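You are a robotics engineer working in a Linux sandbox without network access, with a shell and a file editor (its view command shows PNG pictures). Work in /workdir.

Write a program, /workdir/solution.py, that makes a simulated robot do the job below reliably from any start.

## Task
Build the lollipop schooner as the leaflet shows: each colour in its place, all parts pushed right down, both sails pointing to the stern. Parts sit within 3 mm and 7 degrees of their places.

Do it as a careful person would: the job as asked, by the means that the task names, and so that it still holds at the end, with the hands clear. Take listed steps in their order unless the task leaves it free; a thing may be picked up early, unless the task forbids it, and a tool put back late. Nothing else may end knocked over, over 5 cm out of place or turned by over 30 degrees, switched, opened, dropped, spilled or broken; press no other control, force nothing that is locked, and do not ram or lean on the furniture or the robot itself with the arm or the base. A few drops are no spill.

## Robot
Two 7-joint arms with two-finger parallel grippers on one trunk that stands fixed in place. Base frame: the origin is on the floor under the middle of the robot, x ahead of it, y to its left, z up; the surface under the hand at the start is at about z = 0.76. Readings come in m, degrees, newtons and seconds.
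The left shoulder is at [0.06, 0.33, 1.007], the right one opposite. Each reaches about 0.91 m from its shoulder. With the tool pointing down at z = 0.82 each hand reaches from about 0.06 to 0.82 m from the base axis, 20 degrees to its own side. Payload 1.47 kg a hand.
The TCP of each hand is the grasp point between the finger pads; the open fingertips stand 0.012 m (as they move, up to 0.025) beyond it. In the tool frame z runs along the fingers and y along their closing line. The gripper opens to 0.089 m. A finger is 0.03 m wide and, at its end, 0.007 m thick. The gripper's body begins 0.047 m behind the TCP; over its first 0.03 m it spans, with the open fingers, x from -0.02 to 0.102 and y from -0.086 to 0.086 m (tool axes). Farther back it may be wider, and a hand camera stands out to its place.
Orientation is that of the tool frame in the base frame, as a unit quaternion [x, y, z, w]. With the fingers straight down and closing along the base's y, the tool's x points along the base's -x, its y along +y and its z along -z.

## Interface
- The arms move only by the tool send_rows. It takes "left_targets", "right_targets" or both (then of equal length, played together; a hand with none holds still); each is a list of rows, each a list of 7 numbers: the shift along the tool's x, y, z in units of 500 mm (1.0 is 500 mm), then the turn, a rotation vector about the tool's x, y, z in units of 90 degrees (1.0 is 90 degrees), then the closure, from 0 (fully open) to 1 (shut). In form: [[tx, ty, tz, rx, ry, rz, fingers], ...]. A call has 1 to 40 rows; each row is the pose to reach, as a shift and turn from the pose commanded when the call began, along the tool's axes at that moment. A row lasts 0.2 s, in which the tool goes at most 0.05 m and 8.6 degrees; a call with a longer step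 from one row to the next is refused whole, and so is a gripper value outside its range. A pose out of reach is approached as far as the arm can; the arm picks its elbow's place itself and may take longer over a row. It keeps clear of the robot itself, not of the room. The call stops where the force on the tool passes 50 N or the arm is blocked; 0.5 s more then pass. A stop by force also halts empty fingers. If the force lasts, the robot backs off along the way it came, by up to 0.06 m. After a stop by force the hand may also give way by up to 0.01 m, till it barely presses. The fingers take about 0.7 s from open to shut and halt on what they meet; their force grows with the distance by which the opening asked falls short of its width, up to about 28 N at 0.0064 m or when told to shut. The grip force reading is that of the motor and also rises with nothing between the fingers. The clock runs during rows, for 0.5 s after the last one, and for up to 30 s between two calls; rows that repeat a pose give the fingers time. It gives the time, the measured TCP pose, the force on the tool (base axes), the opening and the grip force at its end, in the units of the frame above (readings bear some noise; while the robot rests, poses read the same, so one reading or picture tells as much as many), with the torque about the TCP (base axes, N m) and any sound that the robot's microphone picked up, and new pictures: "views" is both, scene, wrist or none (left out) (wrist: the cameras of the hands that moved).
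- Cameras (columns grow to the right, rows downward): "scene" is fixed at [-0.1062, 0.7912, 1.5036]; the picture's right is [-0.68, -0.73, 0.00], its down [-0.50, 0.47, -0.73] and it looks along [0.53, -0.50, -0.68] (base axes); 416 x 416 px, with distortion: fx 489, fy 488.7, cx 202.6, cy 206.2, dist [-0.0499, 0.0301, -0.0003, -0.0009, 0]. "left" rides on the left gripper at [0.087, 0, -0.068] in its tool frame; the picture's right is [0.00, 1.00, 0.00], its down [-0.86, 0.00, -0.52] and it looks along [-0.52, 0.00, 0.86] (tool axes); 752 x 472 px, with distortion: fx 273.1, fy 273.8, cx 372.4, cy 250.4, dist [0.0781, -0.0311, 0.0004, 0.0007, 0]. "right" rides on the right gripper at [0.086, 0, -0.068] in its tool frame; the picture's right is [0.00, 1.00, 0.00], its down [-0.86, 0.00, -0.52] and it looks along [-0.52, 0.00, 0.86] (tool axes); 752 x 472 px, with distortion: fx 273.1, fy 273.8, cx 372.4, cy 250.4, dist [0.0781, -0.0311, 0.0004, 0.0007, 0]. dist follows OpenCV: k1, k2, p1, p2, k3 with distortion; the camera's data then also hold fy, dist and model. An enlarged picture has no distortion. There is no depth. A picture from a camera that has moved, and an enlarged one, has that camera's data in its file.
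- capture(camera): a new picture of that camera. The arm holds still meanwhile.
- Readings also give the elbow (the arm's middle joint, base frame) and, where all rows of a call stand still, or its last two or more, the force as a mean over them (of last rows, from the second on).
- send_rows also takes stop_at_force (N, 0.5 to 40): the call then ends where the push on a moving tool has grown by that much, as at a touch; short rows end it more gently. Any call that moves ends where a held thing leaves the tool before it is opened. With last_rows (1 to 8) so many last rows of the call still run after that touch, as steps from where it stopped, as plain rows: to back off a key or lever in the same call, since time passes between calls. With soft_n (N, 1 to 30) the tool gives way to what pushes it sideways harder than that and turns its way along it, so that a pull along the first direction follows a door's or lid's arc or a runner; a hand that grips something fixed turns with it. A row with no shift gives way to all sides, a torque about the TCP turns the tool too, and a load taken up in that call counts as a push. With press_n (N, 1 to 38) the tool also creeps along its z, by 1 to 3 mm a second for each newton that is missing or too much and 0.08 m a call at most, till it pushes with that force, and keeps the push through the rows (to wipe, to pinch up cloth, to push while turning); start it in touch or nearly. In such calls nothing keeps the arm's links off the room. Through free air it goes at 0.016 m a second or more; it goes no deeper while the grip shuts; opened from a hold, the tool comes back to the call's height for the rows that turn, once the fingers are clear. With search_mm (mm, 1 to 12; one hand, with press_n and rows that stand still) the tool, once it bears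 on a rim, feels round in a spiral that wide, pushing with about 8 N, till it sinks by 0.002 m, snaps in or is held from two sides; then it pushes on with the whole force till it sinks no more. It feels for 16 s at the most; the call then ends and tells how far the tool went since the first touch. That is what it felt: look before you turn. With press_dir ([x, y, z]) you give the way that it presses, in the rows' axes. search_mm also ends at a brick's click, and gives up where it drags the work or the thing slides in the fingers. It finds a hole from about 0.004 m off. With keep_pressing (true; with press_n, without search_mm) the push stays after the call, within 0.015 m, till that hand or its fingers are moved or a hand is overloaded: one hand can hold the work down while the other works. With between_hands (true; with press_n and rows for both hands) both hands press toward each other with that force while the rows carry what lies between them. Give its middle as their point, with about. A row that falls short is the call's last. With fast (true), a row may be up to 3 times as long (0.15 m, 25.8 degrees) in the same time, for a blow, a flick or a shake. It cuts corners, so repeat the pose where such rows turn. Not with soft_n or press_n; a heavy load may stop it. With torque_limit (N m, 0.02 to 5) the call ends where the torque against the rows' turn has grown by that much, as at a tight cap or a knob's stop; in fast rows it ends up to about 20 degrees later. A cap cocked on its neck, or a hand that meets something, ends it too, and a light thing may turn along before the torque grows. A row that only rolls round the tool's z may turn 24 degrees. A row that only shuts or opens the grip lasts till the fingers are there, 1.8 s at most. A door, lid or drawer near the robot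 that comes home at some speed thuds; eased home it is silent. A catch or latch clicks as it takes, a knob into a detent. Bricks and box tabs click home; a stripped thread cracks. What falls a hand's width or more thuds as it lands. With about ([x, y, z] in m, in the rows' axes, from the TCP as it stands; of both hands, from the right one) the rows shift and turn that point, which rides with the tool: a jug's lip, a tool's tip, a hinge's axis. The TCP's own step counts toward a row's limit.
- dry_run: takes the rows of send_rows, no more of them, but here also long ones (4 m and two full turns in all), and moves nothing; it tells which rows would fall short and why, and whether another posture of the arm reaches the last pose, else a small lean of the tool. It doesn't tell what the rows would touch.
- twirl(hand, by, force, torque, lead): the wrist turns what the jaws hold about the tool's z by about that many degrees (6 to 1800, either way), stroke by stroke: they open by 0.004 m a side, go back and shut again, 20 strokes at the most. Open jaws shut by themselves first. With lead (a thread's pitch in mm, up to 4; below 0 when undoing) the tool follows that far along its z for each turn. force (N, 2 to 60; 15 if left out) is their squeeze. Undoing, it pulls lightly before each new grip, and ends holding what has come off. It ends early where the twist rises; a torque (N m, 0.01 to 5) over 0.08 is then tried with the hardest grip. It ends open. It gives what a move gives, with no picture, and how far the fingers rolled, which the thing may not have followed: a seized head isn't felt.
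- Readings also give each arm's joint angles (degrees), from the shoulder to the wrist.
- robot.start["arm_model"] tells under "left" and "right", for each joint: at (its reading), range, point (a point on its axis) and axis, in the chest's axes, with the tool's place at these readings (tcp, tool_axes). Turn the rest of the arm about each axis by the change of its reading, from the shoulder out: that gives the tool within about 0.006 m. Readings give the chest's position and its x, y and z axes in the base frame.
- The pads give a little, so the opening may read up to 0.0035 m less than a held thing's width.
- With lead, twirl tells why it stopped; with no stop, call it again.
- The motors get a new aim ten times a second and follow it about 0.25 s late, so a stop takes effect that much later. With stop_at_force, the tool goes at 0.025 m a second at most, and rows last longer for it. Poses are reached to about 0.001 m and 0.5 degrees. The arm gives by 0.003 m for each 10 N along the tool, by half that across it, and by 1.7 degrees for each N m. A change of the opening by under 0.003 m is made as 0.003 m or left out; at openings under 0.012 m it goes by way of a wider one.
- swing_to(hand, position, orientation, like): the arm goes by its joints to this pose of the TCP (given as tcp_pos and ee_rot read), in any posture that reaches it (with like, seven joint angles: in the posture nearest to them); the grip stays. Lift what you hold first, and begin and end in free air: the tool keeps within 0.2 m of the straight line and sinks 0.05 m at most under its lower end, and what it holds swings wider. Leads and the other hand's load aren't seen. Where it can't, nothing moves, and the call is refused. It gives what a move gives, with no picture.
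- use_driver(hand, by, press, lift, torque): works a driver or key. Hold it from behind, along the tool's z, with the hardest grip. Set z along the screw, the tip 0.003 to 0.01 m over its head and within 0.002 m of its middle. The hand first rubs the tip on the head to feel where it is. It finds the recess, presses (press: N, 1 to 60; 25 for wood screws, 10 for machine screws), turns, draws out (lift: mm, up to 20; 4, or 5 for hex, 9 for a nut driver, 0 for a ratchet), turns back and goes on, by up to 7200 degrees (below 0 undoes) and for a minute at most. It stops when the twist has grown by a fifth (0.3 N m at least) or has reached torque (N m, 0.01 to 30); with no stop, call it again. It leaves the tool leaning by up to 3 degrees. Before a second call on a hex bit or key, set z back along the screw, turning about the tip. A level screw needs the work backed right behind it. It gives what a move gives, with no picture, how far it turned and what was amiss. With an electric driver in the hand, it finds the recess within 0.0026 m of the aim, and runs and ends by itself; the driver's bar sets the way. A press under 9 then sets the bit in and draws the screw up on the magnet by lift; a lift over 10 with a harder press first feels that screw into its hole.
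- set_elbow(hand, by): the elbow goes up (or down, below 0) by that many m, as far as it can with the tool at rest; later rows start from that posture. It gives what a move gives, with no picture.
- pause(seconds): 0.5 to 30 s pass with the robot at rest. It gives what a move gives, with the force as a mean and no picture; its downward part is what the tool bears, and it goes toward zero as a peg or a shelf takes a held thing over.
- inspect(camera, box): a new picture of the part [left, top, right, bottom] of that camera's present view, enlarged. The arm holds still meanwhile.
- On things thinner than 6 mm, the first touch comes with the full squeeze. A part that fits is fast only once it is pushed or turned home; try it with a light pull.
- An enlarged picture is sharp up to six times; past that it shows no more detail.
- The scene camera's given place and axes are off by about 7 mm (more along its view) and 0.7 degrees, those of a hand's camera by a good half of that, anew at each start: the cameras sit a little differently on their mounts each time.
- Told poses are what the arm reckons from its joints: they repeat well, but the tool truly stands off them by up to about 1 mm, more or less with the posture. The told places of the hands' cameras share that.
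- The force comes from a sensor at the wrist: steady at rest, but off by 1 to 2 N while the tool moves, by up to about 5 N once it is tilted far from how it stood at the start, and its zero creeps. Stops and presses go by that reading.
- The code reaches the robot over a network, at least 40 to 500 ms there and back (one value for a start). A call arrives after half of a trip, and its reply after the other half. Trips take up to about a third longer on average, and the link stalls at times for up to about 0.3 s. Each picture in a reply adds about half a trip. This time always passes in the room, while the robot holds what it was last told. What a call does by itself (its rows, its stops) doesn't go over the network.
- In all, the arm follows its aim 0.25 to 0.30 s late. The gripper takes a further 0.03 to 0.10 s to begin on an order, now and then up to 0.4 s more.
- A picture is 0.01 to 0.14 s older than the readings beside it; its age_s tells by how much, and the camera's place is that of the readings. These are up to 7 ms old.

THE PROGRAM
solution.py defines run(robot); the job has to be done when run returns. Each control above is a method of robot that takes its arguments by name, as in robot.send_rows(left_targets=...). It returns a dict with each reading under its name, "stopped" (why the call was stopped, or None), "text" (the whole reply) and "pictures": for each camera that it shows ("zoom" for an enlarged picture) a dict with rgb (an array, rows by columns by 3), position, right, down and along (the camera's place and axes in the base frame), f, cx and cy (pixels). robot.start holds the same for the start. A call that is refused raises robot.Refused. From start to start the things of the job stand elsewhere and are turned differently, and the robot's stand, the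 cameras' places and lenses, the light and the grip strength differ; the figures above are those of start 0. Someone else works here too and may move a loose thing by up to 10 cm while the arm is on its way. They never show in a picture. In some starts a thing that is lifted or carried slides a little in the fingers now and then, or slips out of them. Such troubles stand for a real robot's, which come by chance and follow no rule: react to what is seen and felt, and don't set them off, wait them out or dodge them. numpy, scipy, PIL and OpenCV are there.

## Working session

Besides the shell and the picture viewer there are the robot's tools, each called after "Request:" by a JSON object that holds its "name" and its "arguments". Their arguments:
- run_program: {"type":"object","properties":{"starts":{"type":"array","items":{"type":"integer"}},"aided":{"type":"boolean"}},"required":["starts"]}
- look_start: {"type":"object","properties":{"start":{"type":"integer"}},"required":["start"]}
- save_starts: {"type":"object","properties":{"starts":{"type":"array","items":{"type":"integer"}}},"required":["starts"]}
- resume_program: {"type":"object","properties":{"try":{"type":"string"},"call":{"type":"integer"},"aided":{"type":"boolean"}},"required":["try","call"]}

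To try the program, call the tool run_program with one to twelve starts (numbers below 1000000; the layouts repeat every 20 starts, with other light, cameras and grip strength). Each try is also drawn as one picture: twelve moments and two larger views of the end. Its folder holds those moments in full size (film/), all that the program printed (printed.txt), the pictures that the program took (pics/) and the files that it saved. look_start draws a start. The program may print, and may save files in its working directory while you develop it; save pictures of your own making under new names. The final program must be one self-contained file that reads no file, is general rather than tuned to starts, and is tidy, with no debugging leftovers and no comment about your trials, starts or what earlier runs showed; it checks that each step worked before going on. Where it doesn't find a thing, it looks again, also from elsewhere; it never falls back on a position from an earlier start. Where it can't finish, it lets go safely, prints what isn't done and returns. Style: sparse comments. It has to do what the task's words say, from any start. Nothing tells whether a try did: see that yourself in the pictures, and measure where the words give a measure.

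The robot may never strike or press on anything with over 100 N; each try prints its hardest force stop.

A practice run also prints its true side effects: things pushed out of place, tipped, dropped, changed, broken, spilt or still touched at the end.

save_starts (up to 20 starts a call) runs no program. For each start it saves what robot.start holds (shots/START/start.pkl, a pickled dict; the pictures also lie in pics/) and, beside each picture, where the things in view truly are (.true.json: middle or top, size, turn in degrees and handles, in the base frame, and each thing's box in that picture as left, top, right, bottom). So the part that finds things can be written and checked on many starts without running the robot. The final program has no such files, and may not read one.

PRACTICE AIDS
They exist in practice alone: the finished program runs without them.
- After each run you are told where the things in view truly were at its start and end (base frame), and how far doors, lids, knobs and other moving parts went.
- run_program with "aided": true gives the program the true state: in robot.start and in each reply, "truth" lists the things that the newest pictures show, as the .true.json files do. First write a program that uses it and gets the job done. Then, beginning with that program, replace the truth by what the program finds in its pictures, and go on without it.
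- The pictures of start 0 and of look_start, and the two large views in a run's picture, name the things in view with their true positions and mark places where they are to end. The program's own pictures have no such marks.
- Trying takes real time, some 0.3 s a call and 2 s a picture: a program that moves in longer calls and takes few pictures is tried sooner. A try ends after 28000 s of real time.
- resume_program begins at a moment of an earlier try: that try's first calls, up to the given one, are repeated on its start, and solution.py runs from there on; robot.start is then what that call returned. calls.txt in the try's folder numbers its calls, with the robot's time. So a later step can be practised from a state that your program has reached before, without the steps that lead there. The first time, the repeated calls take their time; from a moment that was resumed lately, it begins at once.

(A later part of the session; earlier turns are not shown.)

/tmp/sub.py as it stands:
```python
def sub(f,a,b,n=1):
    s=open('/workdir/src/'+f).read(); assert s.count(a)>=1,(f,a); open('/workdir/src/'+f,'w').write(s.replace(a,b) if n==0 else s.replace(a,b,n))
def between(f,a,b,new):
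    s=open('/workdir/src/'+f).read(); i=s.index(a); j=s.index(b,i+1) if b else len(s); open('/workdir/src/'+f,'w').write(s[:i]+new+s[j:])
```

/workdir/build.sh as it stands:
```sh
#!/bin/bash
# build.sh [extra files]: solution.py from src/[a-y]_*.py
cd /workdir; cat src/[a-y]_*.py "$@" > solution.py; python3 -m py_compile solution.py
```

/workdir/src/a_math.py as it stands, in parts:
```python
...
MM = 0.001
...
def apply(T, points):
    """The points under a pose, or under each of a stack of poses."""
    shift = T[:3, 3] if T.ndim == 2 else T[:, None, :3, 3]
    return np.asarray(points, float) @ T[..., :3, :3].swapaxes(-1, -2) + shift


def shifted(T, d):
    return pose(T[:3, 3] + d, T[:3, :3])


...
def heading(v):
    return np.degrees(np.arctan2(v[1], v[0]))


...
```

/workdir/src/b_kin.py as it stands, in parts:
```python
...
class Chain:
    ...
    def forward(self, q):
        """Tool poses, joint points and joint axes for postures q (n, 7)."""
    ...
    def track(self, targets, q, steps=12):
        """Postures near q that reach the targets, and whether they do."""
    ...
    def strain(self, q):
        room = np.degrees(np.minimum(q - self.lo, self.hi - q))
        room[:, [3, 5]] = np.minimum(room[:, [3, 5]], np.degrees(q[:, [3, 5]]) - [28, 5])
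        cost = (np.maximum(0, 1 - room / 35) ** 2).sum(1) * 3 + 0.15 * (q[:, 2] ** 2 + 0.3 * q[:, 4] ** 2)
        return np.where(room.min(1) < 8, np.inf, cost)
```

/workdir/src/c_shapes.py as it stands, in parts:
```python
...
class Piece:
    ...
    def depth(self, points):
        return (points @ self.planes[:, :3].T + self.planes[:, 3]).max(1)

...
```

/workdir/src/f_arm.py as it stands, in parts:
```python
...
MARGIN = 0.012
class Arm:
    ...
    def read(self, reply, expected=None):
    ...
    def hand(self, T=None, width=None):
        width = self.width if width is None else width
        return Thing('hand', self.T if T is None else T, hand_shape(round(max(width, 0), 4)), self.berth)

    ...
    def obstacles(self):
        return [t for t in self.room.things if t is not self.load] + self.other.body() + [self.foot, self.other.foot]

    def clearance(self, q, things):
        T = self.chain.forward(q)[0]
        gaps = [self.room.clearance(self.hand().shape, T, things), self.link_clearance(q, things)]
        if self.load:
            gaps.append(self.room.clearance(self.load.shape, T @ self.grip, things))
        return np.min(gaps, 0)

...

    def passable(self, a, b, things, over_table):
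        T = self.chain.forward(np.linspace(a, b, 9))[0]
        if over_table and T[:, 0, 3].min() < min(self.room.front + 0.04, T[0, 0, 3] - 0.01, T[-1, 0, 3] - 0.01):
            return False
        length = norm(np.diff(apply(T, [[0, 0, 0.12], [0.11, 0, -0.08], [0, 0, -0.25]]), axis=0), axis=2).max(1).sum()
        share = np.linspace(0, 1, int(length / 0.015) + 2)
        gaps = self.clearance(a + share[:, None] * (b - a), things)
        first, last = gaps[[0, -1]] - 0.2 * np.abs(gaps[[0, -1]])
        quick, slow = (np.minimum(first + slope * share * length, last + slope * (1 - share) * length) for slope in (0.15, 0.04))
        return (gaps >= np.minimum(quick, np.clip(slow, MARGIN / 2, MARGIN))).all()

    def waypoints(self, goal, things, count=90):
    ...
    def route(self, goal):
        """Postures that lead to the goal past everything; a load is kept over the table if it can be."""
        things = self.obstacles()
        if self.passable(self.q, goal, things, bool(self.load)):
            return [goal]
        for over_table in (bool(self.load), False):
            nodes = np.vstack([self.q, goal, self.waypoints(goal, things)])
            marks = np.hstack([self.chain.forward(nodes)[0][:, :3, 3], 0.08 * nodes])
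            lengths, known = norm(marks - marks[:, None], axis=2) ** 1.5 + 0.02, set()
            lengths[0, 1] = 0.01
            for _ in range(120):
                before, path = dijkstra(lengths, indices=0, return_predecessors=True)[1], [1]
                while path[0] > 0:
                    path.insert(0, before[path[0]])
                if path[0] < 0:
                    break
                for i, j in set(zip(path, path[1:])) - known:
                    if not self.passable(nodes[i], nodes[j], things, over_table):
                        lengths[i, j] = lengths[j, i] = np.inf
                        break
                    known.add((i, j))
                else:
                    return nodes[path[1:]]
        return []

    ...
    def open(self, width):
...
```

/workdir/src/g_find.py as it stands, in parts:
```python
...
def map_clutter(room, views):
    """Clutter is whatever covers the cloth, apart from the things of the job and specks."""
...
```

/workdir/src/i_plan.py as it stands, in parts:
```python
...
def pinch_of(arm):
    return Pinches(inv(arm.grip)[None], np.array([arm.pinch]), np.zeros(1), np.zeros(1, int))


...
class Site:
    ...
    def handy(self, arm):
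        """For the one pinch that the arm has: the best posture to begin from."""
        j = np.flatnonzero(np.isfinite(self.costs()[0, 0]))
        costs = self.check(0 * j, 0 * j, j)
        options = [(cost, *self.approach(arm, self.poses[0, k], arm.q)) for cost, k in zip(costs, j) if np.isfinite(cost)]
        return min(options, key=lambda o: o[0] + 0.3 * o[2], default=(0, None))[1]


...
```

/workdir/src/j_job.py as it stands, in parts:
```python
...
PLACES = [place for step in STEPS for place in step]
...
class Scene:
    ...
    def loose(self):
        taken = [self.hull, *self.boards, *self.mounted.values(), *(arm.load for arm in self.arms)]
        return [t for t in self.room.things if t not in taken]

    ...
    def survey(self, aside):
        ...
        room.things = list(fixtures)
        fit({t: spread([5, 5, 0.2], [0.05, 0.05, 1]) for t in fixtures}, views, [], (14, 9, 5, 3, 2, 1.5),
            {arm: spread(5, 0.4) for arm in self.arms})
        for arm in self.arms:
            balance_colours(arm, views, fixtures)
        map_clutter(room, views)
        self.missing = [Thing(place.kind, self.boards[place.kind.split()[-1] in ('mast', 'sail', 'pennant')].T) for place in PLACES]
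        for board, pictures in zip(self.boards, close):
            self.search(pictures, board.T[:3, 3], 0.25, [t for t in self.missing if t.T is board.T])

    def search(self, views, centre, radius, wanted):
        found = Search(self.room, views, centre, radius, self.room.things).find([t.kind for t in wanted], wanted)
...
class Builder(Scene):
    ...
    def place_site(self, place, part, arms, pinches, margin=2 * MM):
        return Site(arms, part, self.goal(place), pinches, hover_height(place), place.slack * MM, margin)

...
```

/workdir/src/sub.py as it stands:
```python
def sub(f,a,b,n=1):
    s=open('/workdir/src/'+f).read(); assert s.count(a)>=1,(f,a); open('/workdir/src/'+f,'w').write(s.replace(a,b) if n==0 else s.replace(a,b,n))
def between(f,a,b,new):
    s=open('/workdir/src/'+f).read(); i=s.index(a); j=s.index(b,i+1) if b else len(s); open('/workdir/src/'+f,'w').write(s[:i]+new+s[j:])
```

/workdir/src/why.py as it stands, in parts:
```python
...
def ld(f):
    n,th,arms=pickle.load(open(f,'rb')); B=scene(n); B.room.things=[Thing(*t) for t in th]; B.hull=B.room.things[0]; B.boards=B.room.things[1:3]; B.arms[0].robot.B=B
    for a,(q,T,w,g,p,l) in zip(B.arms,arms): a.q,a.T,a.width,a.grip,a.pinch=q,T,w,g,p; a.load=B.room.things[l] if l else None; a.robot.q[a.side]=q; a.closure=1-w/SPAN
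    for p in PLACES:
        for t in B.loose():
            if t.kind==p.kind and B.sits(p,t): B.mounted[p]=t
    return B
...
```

View /workdir/runs/035_start29/pics/000_right.png

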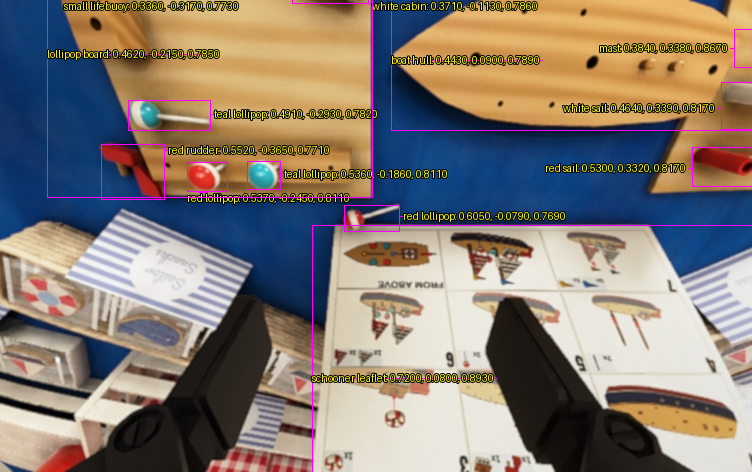

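```bash
cd /workdir && cat src/plan0.py; cat src/c_shapes.py
```

```text
# offline planning test over the layouts with true poses
exec(open('/workdir/src/det.py').read().split("if __name__")[0]); exec(open('/workdir/src/mock.py').read())
def scene(n):
    V,F,T,room=setup(n); B=Builder(Mock(n)); B.room.__dict__.update(room.__dict__); B.hull=F[0]; B.boards=F[1:]
    B.room.things+=[Thing(k,P@pose([0,0,0.006*(k=='lifebuoy')])) for k,P,_ in pickle.load(open(f'/workdir/data/det{n}.pkl','rb'))]
    return B
if __name__=='__main__':
  for n in map(int,sys.argv[1:]):
    B=scene(n); s=f'{n}'; t0=time.time()
    for step in STEPS:
        for place in step:
            for margin in MARGINS:
                parts=[t for t in B.loose() if t.kind==place.kind]; tight='t'*(margin<0.002)
                plans=[(p,t) for t in parts if (p:=B.plan(t,place,margin))]
                if plans: break
            (cost,source,c),part=min(plans,key=lambda o:o[0][0],default=((0,B.pick_site(parts[0],margin),None),parts[0]))
            tl=lambda T: f'{angle(T[:3,2],-Z):.0f}'
            s+=f" {place.kind[:2]+place.kind.split()[-1][0]}:"+(f"{c.arm.side[0].upper()}{cost:.1f}"+('H' if len(c.poses)==1 else '')+tight+('s' if c.width==0.004 else '') if c else 'NONE')
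            if not c: s+=f'(g{len(choose(source.pinches,[source],300))})'
            part.T=B.goal(place); B.mounted[place]=part
    print(s,round(time.time()-t0),flush=True)


# ---------------------------------------------------------------- shapes (millimetres)

ANY, RED, TEAL, YELLOW, BLUE, WHITE, BROWN, WOOD, NAVY, DARK, CLOTH = range(11)


def bounds(points):
    middle = (points.min(0) + points.max(0)) / 2
    return middle, points.max(0) - middle, norm(points - middle, axis=1).max()


def outside(points, solid):
    """Distance from the solid's bounding box."""
    excess = np.maximum(np.abs(points - solid.middle) - solid.half, 0)
    return np.sqrt(np.einsum('ij,ij->i', excess, excess))


class Piece:
    """A convex solid of one colour. The edges of a rough piece are not used for fitting."""

    def __init__(self, points, colour, rough=False):
        points = np.array(points, float) * MM
        self.hull = hull = ConvexHull(points)
        self.colour, self.rough = colour, rough
        self.corners = points[hull.vertices]
        self.planes = np.unique(hull.equations.round(7), axis=0)
        self.middle, self.half, self.radius = bounds(self.corners)

    def depth(self, points):
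        return (points @ self.planes[:, :3].T + self.planes[:, 3]).max(1)

    def edges(self, spacing):
        """Rows of point, tangent and the normals of the two faces that meet there."""
        hull, rows = self.hull, []
        for i, (face, neighbours) in enumerate(zip(hull.simplices, hull.neighbors)):
            for k, j in enumerate(neighbours):
                n0, n1 = hull.equations[i, :3], hull.equations[j, :3]
                if i < j and n0 @ n1 < 0.99999:
                    a, b = hull.points[np.delete(face, k)]
                    n = int(norm(b - a) / spacing) + 1
                    t = (np.arange(n)[:, None] + 0.5) / n
                    rows.append(np.hstack([a + t * (b - a), np.tile(np.r_[unit(b - a), n0, n1], (n, 1))]))
        return np.vstack(rows)

    def skin(self, spacing, rng):
        """Rows of point and normal, about `spacing` apart."""
        tri = self.hull.points[self.hull.simplices]
        area = np.cumsum(norm(np.cross(tri[:, 1] - tri[:, 0], tri[:, 2] - tri[:, 0]), axis=1) / 2)
        k = np.searchsorted(area, np.arange(rng.random() * spacing ** 2, area[-1], spacing ** 2))
        return np.hstack([(rng.dirichlet([1, 1, 1], len(k))[..., None] * tri[k]).sum(1), self.hull.equations[k, :3]])


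def thin_out(points, cell):
    return np.unique(np.floor(points / cell).astype(int), axis=0, return_index=True)[1]


class Shape:
    def __init__(self, pieces, grain=2.0, round_=False):
        self.pieces, self.grain, self.round = pieces, grain * MM, round_
        self.corners = np.vstack([p.corners for p in pieces])
        self.middle, self.half, self.radius = bounds(self.corners)

    def edges(self):
        return np.vstack([p.edges(min(self.grain, 4 * MM) / 2) for p in self.pieces if not p.rough])

    def skin(self):
        """Rows of point, normal and colour on the outer surface."""
        rng, rows = np.random.default_rng(0), []
        for piece in self.pieces:
            s = piece.skin(self.grain, rng)
            for other in self.pieces:
                if other is not piece and len(s):
                    s = s[other.depth(s[:, :3] + 2e-5 * s[:, 3:]) > 0]
            rows.append(np.column_stack([s, np.full(len(s), piece.colour)]))
        return np.vstack(rows)

    def cloud(self):
        spacing = max(2.5 * MM, self.grain / 3)
        points = np.vstack([self.corners] + [p.edges(spacing)[:, :3] for p in self.pieces])
        return points[thin_out(points, spacing)]

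    def distance(self, points, limit):
        """A lower bound, between 0 and `limit`, of each point's distance."""
        flat = points.reshape(-1, 3)
        result = np.full(len(flat), float(limit))
        near = np.flatnonzero(outside(flat, self) < limit)
        flat = flat[near]
        for piece in self.pieces if len(near) else []:
            d = outside(flat, piece)
            k = np.flatnonzero(d < limit)
            if len(k):
                result[near[k]] = np.minimum(result[near[k]], np.maximum(d[k], piece.depth(flat[k])))
        return result.reshape(points.shape[:-1])

    def cast(self, origin, rays, far, colour):
        """Shortens the rays (`far`) that hit this shape and notes the colour; returns which they are."""
        def passing(index, middle, radius):
            along = rays[index] @ (middle - origin)
            return index[(np.sum((middle - origin) ** 2) - along ** 2 < radius ** 2) & (along - radius < far[index])]

        hits = np.zeros(len(rays), bool)
        near = passing(np.arange(len(rays)), self.middle, self.radius)
        for piece in self.pieces if len(near) else []:
            k = passing(near, piece.middle, piece.radius)
            if len(k):
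                slope = rays[k] @ piece.planes[:, :3].T + 1e-12
                t = -(piece.planes[:, :3] @ origin + piece.planes[:, 3]) / slope
                enter, leave = np.where(slope < 0, t, -9).max(1), np.where(slope > 0, t, 9).min(1)
                ok = (enter < leave) & (enter > 0.005) & (enter < far[k])
                far[k[ok]], colour[k[ok]], hits[k[ok]] = enter[ok], piece.colour, True
        return hits


def lathe(profile, x=0, y=0, sides=24):
    a = np.arange(sides) * 2 * np.pi / sides
    grow = 2 / (1 + np.cos(np.pi / sides))
    return [(x + grow * r * np.cos(t), y + grow * r * np.sin(t), z) for r, z in profile for t in a]


def rod(r, z0, z1, x=0, y=0, sides=24):
    return lathe([(r, z0), (r, z1)], x, y, sides)


def plate(outline, half):
    return [(x, y, z) for x, z in outline for y in (-half, half)]


def bevelled(xs, ys, zs, r):
    inner = [(a + r, b - r) for a, b in (xs, ys, zs)]
    return box(xs, inner[1], inner[2]) + box(inner[0], ys, inner[2]) + box(inner[0], inner[1], zs)


def hole(r, x, y, z):
    return Piece(rod(r, z - 0.3, z + 0.04, x, y, 20), DARK)


# The hull's frame: origin on the deck at the main mast's hole, x to the bow.
DECK = 50
HOLES = [(-110, 0, 3.9), (0, 0, 4.9), (102, 0, 4.9), (22, 33, 2.4), (22, -33, 2.4), (70, 33, 2.4), (70, -33, 2.4)]


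def hull_shape():
    outline = [(-124, 34), (-86, 44), (-26, 50), (34, 50), (84, 45), (124, 32.5), (174, 2)]

    def ring(z, k=1.0, j=1.0):
        return [(25 + j * (x - 25), s * k * y, z) for x, y in outline for s in (-1, 1)]

    pieces = [Piece(ring(0) + ring(-2.5), WOOD), Piece(ring(-2.5) + ring(-29, 0.97, 0.99), NAVY, True),
              Piece(ring(-29, 0.97, 0.99) + ring(-DECK, 0.72, 0.88), RED, True)]
    pieces += [Piece(rod(4, 0, 9, x), WOOD, True) for x in (-70.5, -44.5)]
    return Shape(pieces + [hole(r, x, y, 0) for x, y, r in HOLES], 7)


def rudder_shape():
    return Shape([Piece(bevelled((-25, 13), (-7, 7), (0, 16), 1), RED),
                  Piece(plate([(-17, 0.5), (-25, 0.5), (-41, -22), (-41, -38), (-17, -38)], 3), RED),
                  Piece(lathe([(3.5, 0.5), (3.5, -17), (2, -18.5)]), WOOD)])


def cabin_shape():
    pieces = [Piece(box((-25, 25), (-19, 19), (0, 22)), WHITE), Piece(bevelled((-27, 27), (-21, 21), (22, 26), 0.5), BROWN),
              Piece(lathe([(7.5, 26), (7.5, 33), (5.5, 35)]), BROWN)]
    for x in (-14, 0, 14):
        pieces.append(Piece([(x + a, z, 11.5 + b) for a, b, z in rod(4.6, -19.3, 19.3, sides=16)], NAVY))
    return Shape(pieces, 3)


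def buoy_shape():
    section = [(9.5, -4), (11.5, -6), (18, -6), (20, -4), (20, 4), (18, 6), (11.5, 6), (9.5, 4)]
    cuts = np.add.outer(np.arange(0, 360, 90), [-15.7, 0, 15.7, 30.4, 45, 59.6]).ravel()
    return Shape([Piece([r * level(a) + z * Z for r, z in section for a in ends], RED if k % 6 < 2 else WHITE)
                  for k, ends in enumerate(zip(cuts, np.roll(cuts, -1)))])


def mast_shape():
    return Shape([Piece(lathe([(3, -23), (4.5, -21), (4.5, 0)]), WOOD, True), Piece(lathe([(8, 0), (8, 44), (7, 45)]), BROWN),
                  Piece(lathe([(5, 45), (5, 148.5), (3.5, 150)]), BROWN),
                  Piece(lathe([(3, 150), (3, 162.5), (0.8, 165)]), YELLOW)], 3, True)


def lollipop_shape(colour):
    def zone(a, b, n):
        return lathe([(13.1 * np.cos(t), 13.1 * np.sin(t)) for t in np.radians(np.linspace(a, b, n))])

    return Shape([Piece(zone(19, 88, 7), colour), Piece(zone(-19, 19, 4), WHITE), Piece(zone(-88, -19, 7), colour),
                  Piece(lathe([(2, -12), (2, -64), (1.2, -65)], sides=16), WHITE)], round_=True)


def sail_shape(foot, colour, stripe):
    def strip(z0, z1):
        rear = np.interp([z0, z1], [6.5, 98], [-foot, -14.5])
        return [(-9, z0), (-9, z1), (rear[0], z0), (rear[1], z1)]

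    pieces = [Piece(rod(9, 0, 50), colour), Piece(rod(5.5, -0.04, 50.04), ANY),
              Piece(plate(strip(6.5, 98) + strip(1.5, 6.5), 1.5), colour)]
    return Shape(pieces + [Piece(plate(strip(z, z + 9.5), 1.7), stripe) for z in (18, 38, 58)], 3.5)


def pennant_shape(colour):
    return Shape([Piece(lathe([(7, 0), (7, 19), (5, 21)]), colour),
                  Piece(plate([(-6.5, 1.5), (-6.5, 19), (-40, 11.5), (-40, 10.5)], 1), colour),
                  Piece(rod(4.5, -0.04, 1), ANY)], 1.5)


def board_shape(fittings):
    return Shape([Piece(box((-120, 120), (-135, 135), (-9, 0)), WOOD)] + fittings, 9)


def lollipop_board():
    pieces = [Piece(box((58, 92), (-113, 113), (0, 27)), WOOD), Piece(box((-65, -25), (-117, -82), (0, 42)), WOOD)]
    return board_shape(pieces + [hole(2.4, 75, y, 27) for y in (-90, -30, 30, 90)] + [hole(3.9, -45, -95, 42)])


def rigging_board():
    pieces = [Piece(box((-88, -52), (-75, 39), (0, 27)), WOOD)] + [hole(4.9, -70, y, 27) for y in (19, -56)]
    pieces += [Piece(rod(5, 0, 36, x, -100, 12), WOOD, True) for x in (10, 75)]
    return board_shape(pieces + [Piece(rod(2.5, 0, 15, x, 60, 12), WOOD, True) for x in (10, 75)])


def tip_reach(width):
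    """How far the fingertips stand beyond the TCP."""
    return (np.sqrt(55 ** 2 - (width / MM / 2 - 8.9) ** 2) - 31.2) * MM


@functools.lru_cache(256)
def hand_shape(width):
    w, tip = width / MM / 2, tip_reach(width) / MM
    rough = [box((-23, 23), (-49, 49), (-46,)) + box((-39, 39), (-53, 53), (-150,)),
             lathe([(44, -150), (54, -180), (50, -250)], sides=8), box((-57, -30), (-19, 19), (-122, -77)),
             box((70, 112), (-17, 17), (-100, -60)), box((30, 40), (-10, 10), (-135, -105)) + box((80, 95), (-10, 10), (-98, -80))]
    pieces = [Piece(points, ANY, True) for points in rough]
    for s in (-1, 1):
        pieces += [Piece(box((-15.5, 15.5), (s * (w + 2), s * (w + 7)), (tip - 41, tip)), DARK),
                   Piece(box((-15, 15), (s * w, s * (w + 2)), (tip - 39, tip - 0.7)), DARK),
                   Piece(box((-9, 9), (s * (w + 7), s * (w + 14)), (tip - 42, tip - 12)), DARK, True),
                   Piece(box((-16, 16), (s * (w + 2), s * (w + 19)), (tip - 40,))
                         + box((-16, 16), (s * (10 + w / 2), s * (w + 48)), (-50, -72)), DARK, True)]
    return Shape(pieces, 3)


@functools.cache
def ball_shape(radius):
    profile = [(radius / MM * np.cos(t), radius / MM * np.sin(t)) for t in np.radians([-80, -40, 0, 40, 80])]
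    return Shape([Piece(lathe(profile, sides=8), ANY, True)], 40)


SHAPES = {
    'hull': hull_shape(), 'lollipop board': lollipop_board(), 'rigging board': rigging_board(),
    'rudder': rudder_shape(), 'cabin': cabin_shape(), 'lifebuoy': buoy_shape(), 'mast': mast_shape(),
    'red lollipop': lollipop_shape(RED), 'teal lollipop': lollipop_shape(TEAL),
    'white sail': sail_shape(92, WHITE, NAVY), 'red sail': sail_shape(72, RED, WHITE),
    'blue pennant': pennant_shape(BLUE), 'yellow pennant': pennant_shape(YELLOW)}

SEATS = {
    'hull': [],
    'lollipop board': [('lollipop', (75, y, 68)) for y in (-90, -30, 30, 90)] + [('rudder', (-45, -95, 42))],
    'rigging board': [('mast', (-70, y, 27)) for y in (19, -56)] + [('sail', (x, -100, 0)) for x in (10, 75)]}


class Thing:
    """A shape at a pose. Gaps to it have to be `berth` times as wide as to other things."""

    def __init__(self, kind, T, shape=None, berth=1):
        self.kind, self.T, self.shape, self.berth = kind, T, shape or SHAPES[kind], berth
        self.support = self.lines = 0

    @property
    def middle(self):
        return apply(self.T, self.shape.middle)

    def distance(self, points, limit):
        return self.shape.distance(apply(inv(self.T), points), limit)

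    def cast(self, origin, rays, far, colour):
        return self.shape.cast(apply(inv(self.T), origin), rays @ self.T[:3, :3], far, colour)


def clearance(shape, poses, things, limit=0.02):
    """For each pose of the shape, how near it comes to the things."""
    best, middles = np.full(len(poses), limit), apply(poses, [shape.middle])[:, 0]
    for thing in things:
        reach = limit * thing.berth
        k = np.flatnonzero(norm(middles - thing.middle, axis=1) < shape.radius + thing.shape.radius + reach)
        for solid, points in ((thing.shape, shape.corners), (shape, thing.shape.cloud)):
            k = k[best[k] > 0]
            if len(k):
                D = inv(thing.T) @ poses[k]
                gaps = solid.distance(apply(D if points is shape.corners else inv(D), points), reach)
                best[k] = np.minimum(best[k], gaps.min(1) / thing.berth)
    return best
```

```bash
cd /workdir && export OMP_NUM_THREADS=1 OPENBLAS_NUM_THREADS=1 && cat src/g_find.py src/det.py && cat > /tmp/t27.py <<'E'
exec(open('/workdir/src/why.py').read().split("for f in sys.argv")[0])
B=ld(sys.argv[1]); room=B.room
part=[t for t in B.loose() if 'lolli' in t.kind][0]
print(room.depth(apply(part.T,[[0,0,0],[0,0,-0.03],[0,0,-0.065]]))*1e3)
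xs=np.arange(0.56,0.68,0.008); ys=np.arange(-0.2,0.0,0.012)
print(np.round(ys*1e3).astype(int))
for x in xs: print(round(x*1e3),np.round(room.depth(np.array([[x,y,0] for y in ys]))*1e3).astype(int))
print([ (u['name'],u['centre'],u.get('size')) for u in B.arms[0].robot.start['truth'] if 'leaflet' in u['name']][:1])
E
python3 /tmp/t27.py /tmp/dry29_8.pkl
```

```text
# ---------------------------------------------------------------- finding the hull, the boards and the clutter

def plan_points(z):
    xy = CORNER + CELL * (np.indices(GRID).transpose(1, 2, 0) + 0.5)
    return np.dstack([xy, np.full(GRID, z)])


def plan_colours(view, z, things=()):
    """How likely each colour is over the plan at height z; all zero where the view doesn't show it."""
    points = plan_points(z)
    seen = view.sees(points.reshape(-1, 3), things, 2).reshape(GRID)
    seen = cv2.erode(seen.astype(np.uint8), np.ones((3, 3)))
    return COLOURS[view.cells(sample(view.rgb, view.project(points)[0]))] * seen[..., None]


def front_edge(views, table):
    cloth = np.max([plan_colours(v, table)[..., [CLOTH, BLUE]].sum(2) for v in views], 0) > 0.5
    cloth = cv2.morphologyEx(cloth.astype(np.uint8), cv2.MORPH_OPEN, np.ones((3, 3)))
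    return CORNER[0] + CELL * np.median(cloth.argmax(0)[cloth.any(0)])


def match_outline(views, kind, z, front, taken):
    """The level pose at which the thing's wooden top best stands out from the cloth, and how well (0 to 1)."""
    colours = np.array([plan_colours(v, z) for v in views])
    colours = colours.sum(0) / np.maximum(colours.sum((0, 3)), 0.5)[..., None]
    wood, cloth = colours[..., [WOOD, BROWN]].sum(2), colours[..., [CLOTH, BLUE, NAVY]].sum(2)
    points = plan_points(z)
    wood[points[..., 0] < front - 0.015] = 0
    for thing in taken:
        wood[thing.distance(plan_points(thing.T[2, 3]), 0.01) < 0.004] = 0
    image = np.pad(wood - cloth, 50).astype(np.float32)
    corners, best = SHAPES[kind].pieces[0].corners, (-np.inf,)
    for degrees in range(0, 360 if kind == 'hull' else 180, 3):
        polygon = cv2.convexHull((apply(turn(Z, degrees), corners)[:, 1::-1] * 16 / CELL + 800).astype(np.int32))
        top = cv2.fillConvexPoly(np.zeros((101, 101), np.float32), polygon, 1, shift=4)
        rim, around = top - cv2.erode(top, np.ones((11, 11))), cv2.dilate(top, np.ones((9, 9))) - top
        template = 0.25 * top / top.sum() + 0.35 * rim / rim.sum() - 0.4 * around / around.sum()
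        _, score, _, (j, i) = cv2.minMaxLoc(cv2.matchTemplate(image, template, cv2.TM_CCORR))
        best = max(best, (score, i, j, degrees))
    score, i, j, degrees = best
    return pose(points[i, j]) @ turn(Z, degrees), score


def balance_colours(arm, views, things):
    """Sets the gains that give the wood its usual colour in this arm's pictures."""
    ratios = []
    for view in (v for v in views if v.arm is arm):
        uv = np.mgrid[3:view.size[0]:6, 3:view.size[1]:6].reshape(2, -1).T
        rgb = sample(view.rgb, uv[view.cast(view.rays(uv), things)[1] == WOOD]) + 1
        ratios += list((rgb / rgb[:, 1:2])[rgb.max(1) < 235])
    if len(ratios) > 100:
        arm.balance = (np.array([1.33, 1, 0.59]) / np.median(ratios, 0)).astype(np.float32)


def map_clutter(room, views):
    """Clutter is whatever covers the cloth, apart from the things of the job and specks."""
    def disc(radius):
        return cv2.getStructuringElement(cv2.MORPH_ELLIPSE, (2 * radius + 1,) * 2)

    points = plan_points(room.table)
    free = np.max([plan_colours(v, room.table, room.things)[..., [CLOTH, BLUE]].sum(2) for v in views], 0) > 0.7
    near = np.min([thing.distance(points + 0.004 * Z, 0.05) for thing in room.things], 0)
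    free = cv2.morphologyEx((free | (near < 0.014) | (points[..., 0] < room.front + 0.02)).astype(np.uint8), cv2.MORPH_OPEN, disc(2))
    labels = cv2.connectedComponents(free, connectivity=4)[1]
    clutter = cv2.morphologyEx((labels != labels[0, 0]).astype(np.uint8), cv2.MORPH_OPEN, disc(5))
    room.inside = CELL * (cv2.distanceTransform(clutter, cv2.DIST_L2, 5) - cv2.distanceTransform(1 - clutter, cv2.DIST_L2, 5))
exec(open('/workdir/src/tools.py').read())
LOL=['rudder','cabin','lifebuoy']+['red lollipop','teal lollipop']*2; RIG=['mast','mast','white sail','red sail','blue pennant','yellow pennant']
def setup(n):
    V,F,T=cal_views(n); room=Room(); room.things=list(F); V=[v for v in V if v.name[:3] not in ('fin','lea')]
    room.front=max(front_edge(V[:2],0.76),min(apply(f.T,f.shape.corners)[:,0].min() for f in F[1:])-0.04)
    for a in {v.arm for v in V}: balance_colours(a,V,F)
    map_clutter(room,V)
    return V,F,{NAMES.get(k,k):v for k,v in T.items()},room
def err(t,T):
    u=min(T.get(t.kind,[dict(centre=[0,0,0],tilt=0)]),key=lambda u:norm(t.middle-u['centre']))
    return norm(t.middle-u['centre'])*1e3, angle(t.T[:3,2],Z)-u['tilt']
if __name__=='__main__':
  for n in map(int,sys.argv[1:]):
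    V,F,T,room=setup(n); t0=time.time(); s=f'{n}'; out=[]
    for b,kinds,pre in ((F[1],LOL,'lol'),(F[2],RIG,'rig')):
        W=[v for v in V if v.name[:3]==pre]
        found=Search(room,W,b.T[:3,3],0.25,F).find(kinds)
        fit({t:spread(2,6) for t in found},W,F,(3,2,1.5))
        for t in found:
            e,a=err(t,T); a=a-180*(t.kind=='lifebuoy' and a>150); s+=(f' {t.kind[:2]+t.kind.split()[-1][0]} {t.quality*100:.0f}/{t.support*10:.0f}({e:.0f},{a:.0f})' if e>3.5 or abs(a)>6 or t.support<0.62 or t.quality<0.33 else ''); kinds=list(kinds); kinds.remove(t.kind)
        if kinds: s+=f' MISSING {kinds}'
        out+=found
    print(s,round(time.time()-t0),flush=True)
    pickle.dump([(t.kind,t.T,err(t,T)) for t in out],open(f'/workdir/data/det{n}.pkl','wb'))
[ -4.  -12.8 -32. ]
[-200 -188 -176 -164 -152 -140 -128 -116 -104  -92  -80  -68  -56  -44  -32  -20   -8]
560 [-98 -90 -82 -73 -66 -58 -55 -51 -49 -48 -50 -53 -57 -62 -64 -64 -64]
568 [-94 -84 -76 -67 -59 -52 -47 -43 -41 -40 -42 -46 -50 -55 -56 -56 -56]
576 [-89 -79 -70 -62 -54 -46 -39 -35 -33 -32 -34 -38 -43 -48 -48 -48 -48]
584 [-84 -74 -65 -56 -48 -39 -32 -29 -25 -24 -26 -30 -35 -40 -40 -40 -40]
592 [-79 -70 -60 -50 -42 -34 -26 -21 -17 -16 -20 -23 -29 -32 -32 -32 -32]
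600 [-78 -66 -55 -46 -37 -28 -20 -13  -9  -8 -12 -17 -22 -24 -24 -24 -24]
608 [-76 -64 -52 -41 -31 -22 -14  -6  -4   4  -4  -9 -14 -16 -16 -16 -16]
616 [-74 -62 -50 -38 -26 -17  -9   4   8   9   6  -4  -8  -8  -8  -8  -8]
624 [-73 -61 -49 -37 -25 -13  -4   9  16  17  13   8   4   4   4   4   4]
632 [-72 -60 -48 -36 -24 -12   4  14  22  25  20  14  12  12  12  12  12]
640 [-72 -60 -48 -36 -24 -12   4  16  28  32  26  22  20  20  20  20  20]
648 [-72 -60 -48 -36 -24 -12   4  16  28  39  34  30  28  28  28  28  28]
656 [-72 -60 -48 -36 -24 -12   4  16  28  40  41  38  36  36  36  36  36]
664 [-72 -60 -48 -36 -24 -12   4  16  28  40  48  46  44  44  44  44  44]
672 [-72 -60 -48 -36 -24 -12   4  16  28  40  52  54  52  52  52  52  52]
[('schooner leaflet', [0.72, 0.08, 0.893], [0.42, 0.193, 0.265])]
```

```bash
cd /workdir && export OMP_NUM_THREADS=1 OPENBLAS_NUM_THREADS=1 && grep -n "inside\|depth(\|ground(" src/h_search.py src/d_vision.py; python3 - <<'E'
exec(open('/workdir/src/sub.py').read())
sub('j_job.py',"""[t for t in self.missing if t.T is board.T])
""","""[t for t in self.missing if t.T is board.T])
        map_clutter(room, views)
""")
sub('plan0.py',"""    return B
if __name__""","""    map_clutter(B.room,V)
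    return B
if __name__""")
E
./build.sh; python3 /tmp/t27.py /tmp/dry29_8.pkl; python3 src/dry.py 29; cat /tmp/dr3.txt
```

```text
src/h_search.py:28:        self.colour = np.where((room.depth(spot) > -0.004) | (spot[:, 0] < room.front), ANY, CLOTH)
src/h_search.py:132:        off = np.maximum(self.room.depth(poses[:, :3, 3]), self.room.front - poses[:, 0, 3])
src/d_vision.py:82:    def inside(self, uv, margin=2):
src/d_vision.py:96:        return self.inside(uv, margin) & (depth > 0.04) & (far > norm(points - self.eye, axis=1) - 2 * MM)
src/d_vision.py:126:    ok = view.inside(uv, 4) & (depth > 0.02)
src/d_vision.py:163:    merit *= (here >= before) * (here > after) * contrast ** 2 / (contrast ** 2 + 0.1 ** 2) * view.inside(line[:, 3:-3])
[-26.4 -24.8 -32. ]
[-200 -188 -176 -164 -152 -140 -128 -116 -104  -92  -80  -68  -56  -44  -32  -20   -8]
560 [-112 -105  -98  -90  -86  -82  -79  -74  -70  -68  -66  -64  -64  -64  -64  -64  -64]
568 [-106  -98  -91  -84  -78  -74  -72  -67  -64  -60  -58  -56  -56  -56  -56  -56  -56]
576 [-101  -93  -85  -78  -70  -67  -64  -61  -56  -52  -50  -48  -48  -48  -48  -48  -48]
584 [-96 -87 -78 -71 -64 -60 -56 -53 -48 -44 -42 -40 -40 -40 -40 -40 -40]
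592 [-91 -82 -73 -65 -58 -52 -48 -46 -41 -38 -34 -32 -32 -32 -32 -32 -32]
600 [-86 -77 -67 -59 -51 -44 -41 -38 -34 -30 -26 -24 -24 -24 -24 -24 -24]
608 [-82 -72 -62 -54 -45 -38 -34 -30 -26 -22 -18 -16 -16 -16 -16 -16 -16]
616 [-78 -67 -58 -48 -39 -31 -26 -22 -20 -14 -11  -8  -8  -8  -8  -8  -8]
624 [-77 -65 -53 -43 -34 -26 -18 -14 -12  -8  -4   4   4   4   4   4   4]
632 [-75 -63 -51 -39 -29 -20 -11  -8  -4   4   8  11  12  12  12  12  12]
640 [-74 -62 -50 -38 -26 -14  -6   4   8   9  14  18  20  20  20  20  20]
648 [-72 -60 -48 -36 -24 -12   4  11  14  17  22  26  28  28  28  28  28]
656 [-72 -60 -48 -36 -24 -12   4  16  22  25  29  34  36  36  36  36  36]
664 [-72 -60 -48 -36 -24 -12   4  16  28  33  35  41  44  44  44  44  44]
672 [-72 -60 -48 -36 -24 -12   4  16  28  40  43  48  52  52  52  52  52]
[('schooner leaflet', [0.72, 0.08, 0.893], [0.42, 0.193, 0.265])]
29 13 calls 267 sim 446 cpu 115 PASS_ON
30 13 calls 293 sim 491 cpu 85 PASS_ON gap18@swin [no clear way for the left arm] SET_DOWN CAGE:teal35
31 13 calls 280 sim 474 cpu 70 PASS_ON gap22@<gen SET_DOWN
```

```bash
cd /workdir && export OMP_NUM_THREADS=1 OPENBLAS_NUM_THREADS=1 && ls -la /tmp/dry30*; python3 src/why.py $(ls -t /tmp/dry30* | head -1); sleep 400; cat /tmp/dr3.txt
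```

```text
-rw-r--r-- 1 agent agent 3687 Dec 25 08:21 /tmp/dry30_6.pkl
/tmp/dry30_6.pkl fore port lollipop left q0 [ 21.  61.  12.  45.   5.  73. -89.] q1 [ 87.  20. -44. 133. -75.  65. -35.] other [ 359.9 -620.1 1120. ]
  tcp [676.2 -33.5 846.9] z [-0.1 -0.2 -1. ] hand [20.] load [20.] links [23.1] [23.1] front 0.344
  tcp [511.2 179.1 900.9] z [ 0.7  0.7 -0.3] hand [5.] load [17.9] links [23.1] [23.1] front 0.344
  line [20. 20. 13.  2.  0.  0.  0.  0.  0.  0.  0.  0.  0.  4. 13. 20. 20. 20. 19. 10.  1.  0.  0.  0.  5.]
  route 0 4.8
  route 0 3.3
  route 0 3.8
30 13 calls 293 sim 491 cpu 85 PASS_ON gap18@swin [no clear way for the left arm] SET_DOWN CAGE:teal35
31 13 calls 280 sim 474 cpu 70 PASS_ON gap22@<gen SET_DOWN
32 13 calls 287 sim 479 cpu 98 PASS_ON
33 13 calls 254 sim 428 cpu 59 
34 13 calls 261 sim 444 cpu 64 
35 13 calls 258 sim 429 cpu 63 PUSH:rudr71 PASS_ON gap16@reac CAGE:teal71
36 13 calls 302 sim 504 cpu 103 PASS_ON PUSH:yelp51 PASS_ON gap28@reac
37 13 calls 258 sim 443 cpu 78 PASS_ON
```

```bash
cd /workdir && export OMP_NUM_THREADS=1 OPENBLAS_NUM_THREADS=1 && cat > /tmp/t28.py <<'E'
exec(open('/workdir/src/why.py').read().split("for f in sys.argv")[0])
B=ld(sys.argv[1]); a=[a for a in B.arms if a.load][0]; part=a.load; place=[p for p in PLACES if p.kind==part.kind and p not in B.mounted][0]
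site=B.place_site(place,part,[a],pinch_of(a),MM); q=site.handy(a); th=a.obstacles()
print(B.hull.T[:3,3],heading(B.hull.T[:,0]),[(t.kind,(t.middle*1e3).round()) for t in B.room.things])
T=a.chain.forward(q)[0][0]; print(T[:3,:3].round(2))
print([(t.kind,round(g,1)) for t in th if (g:=B.room.clearance(a.hand().shape,T[None],[t])[0]*1e3)<19])
ex=np.array([shifted(T, d * way) for way in (Z, -T[:3, 2]) for d in (0.04, 0.08, 0.13, 0.19)])
Q,ok=a.chain.track(ex,np.tile(q,(8,1))); print(np.c_[np.degrees(Q).round(),ok,a.chain.strain(Q),a.clearance(Q,th)*1e3,[a.passable(v,q,th,False) for v in Q]])
for v in Q[[1,5]]: print((a.clearance(np.linspace(q,v,20),th)*1e3).round(1))
E
python3 /tmp/t28.py /tmp/dry30_6.pkl; cat /tmp/dr3.txt | tail -2
```

```text
[0.5 0.3 0.8] -92.4442581428691 [('hull', array([494., 238., 790.])), ('lollipop board', array([512., -65., 786.])), ('rigging board', array([493., 558., 782.])), ('cabin', array([497., 320., 828.])), ('teal lollipop', array([663., -65., 829.])), ('lifebuoy', array([497., 320., 842.])), ('red lollipop', array([527., 239., 825.])), ('red lollipop', array([672.,  20., 769.])), ('teal lollipop', array([ 492., -184.,  780.])), ('rudder', array([500., 387., 799.])), ('white sail', array([505., 501., 819.])), ('mast', array([490., 161., 881.])), ('red sail', array([570., 492., 818.])), ('yellow pennant', array([501., 683., 778.])), ('blue pennant', array([402., 678., 778.])), ('mast', array([495., 263., 881.]))]
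[[-0.2 -0.7  0.7]
 [-0.2  0.7  0.7]
 [-1.   0.  -0.3]]
[('hull', np.float64(13.3)), ('mast', np.float64(5.0))]
[[ 90.   13.  -45.  134.  -77.   69.  -40.    1.    0.2   8.2   0. ]
 [ 92.    6.  -47.  133.  -78.   75.  -45.    1.    0.2  11.5   0. ]
 [ 96.   -2.  -48.  131.  -80.   81.  -51.    1.    0.2  20.    0. ]
 [ 97.  -10.  -47.  128.  -82.   89.  -58.    1.    0.2  20.    0. ]
 [ 91.   18.  -41.  133.  -71.   70.  -36.    1.    0.1   0.    1. ]
 [ 95.   17.  -39.  132.  -67.   75.  -38.    1.    0.1  10.8   0. ]
 [100.   16.  -37.  130.  -62.   81.  -39.    1.    0.1  20.    0. ]
 [104.   17.  -34.  125.  -56.   88.  -41.    1.    0.1  20.    0. ]]
[ 5.   5.8  5.5  6.   6.3  6.5  7.   6.8  6.7  6.6  6.6  6.7  6.9  7.1  7.3  7.6  7.9  9.5 11.  11.5]
[ 5.   7.8  6.3  5.9  5.5  5.2  3.2  0.1  0.   0.   0.   0.   0.   0.   0.   0.   1.4  4.4  7.4 10.8]
36 13 calls 302 sim 504 cpu 103 PASS_ON PUSH:yelp51 PASS_ON gap28@reac
37 13 calls 258 sim 443 cpu 78 PASS_ON
```

```bash
cd /workdir && export OMP_NUM_THREADS=1 OPENBLAS_NUM_THREADS=1 && python3 - <<'E'
exec(open('/workdir/src/sub.py').read())
sub('f_arm.py',"""    def passable(self, a, b, things, over_table):
        T = self.chain.forward(np.linspace(a, b, 9))[0]
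        if over_table and T[:, 0, 3].min() <""","""    def passable(self, a, b, things, choosy):
        \"\"\"Whether the way between two postures has room, the more the farther it is from its ends.\"\"\"
        T = self.chain.forward(np.linspace(a, b, 9))[0]
        if choosy and self.load and T[:, 0, 3].min() <""")
sub('f_arm.py',"""        quick, slow = (np.minimum(first + slope * share * length, last + slope * (1 - share) * length) for slope in (0.15, 0.04))
        return (gaps >= np.minimum(quick, np.clip(slow, MARGIN / 2, MARGIN))).all()""",
"""        quick, slow = (np.minimum(first + slope * share * length, last + slope * (1 - share) * length)
                       for slope in (0.15, 0.04 if choosy else 0.015))
        return (gaps >= np.minimum(quick, np.clip(slow, MARGIN / (2 if choosy else 3), MARGIN))).all()""")
sub('f_arm.py',"if self.passable(self.q, goal, things, bool(self.load)):","if self.passable(self.q, goal, things, True):")
sub('f_arm.py',"for over_table in (bool(self.load), False):","for choosy in (True, False):")
sub('f_arm.py',"things, over_table):\n                        lengths","things, choosy):\n                        lengths")
E
./build.sh; python3 src/why.py /tmp/dry30_6.pkl | tail -3;  cat /tmp/dr3.txt | tail -2
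```

```text
  route 5 4.2
  route 5 3.3
  route 3 2.7
36 13 calls 302 sim 504 cpu 103 PASS_ON PUSH:yelp51 PASS_ON gap28@reac
37 13 calls 258 sim 443 cpu 78 PASS_ON
```

```bash
cd /workdir; ps aux | grep dry.py | head; sleep 60; cat /tmp/dr3.txt | tail -3; ls -la /tmp/dry38* /tmp/dry39* 2>/dev/null
```

```text
agent     8576  0.0  0.0   4320  2644 ?        S    08:33   0:00 grep dry.py
36 13 calls 302 sim 504 cpu 103 PASS_ON PUSH:yelp51 PASS_ON gap28@reac
37 13 calls 258 sim 443 cpu 78 PASS_ON
38 13 calls 275 sim 453 cpu 158 PASS_ON
-rw-r--r-- 1 agent agent 3669 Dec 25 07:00 /tmp/dry39_0.pkl
-rw-r--r-- 1 agent agent 3509 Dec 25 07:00 /tmp/dry39_1.pkl
-rw-r--r-- 1 agent agent 3509 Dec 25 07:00 /tmp/dry39_2.pkl
```

```bash
cd /workdir && sleep 45; cat /tmp/dr3.txt | tail -1; ./build.sh src/zdev.py
```

```text
39 13 calls 257 sim 441 cpu 54 
```

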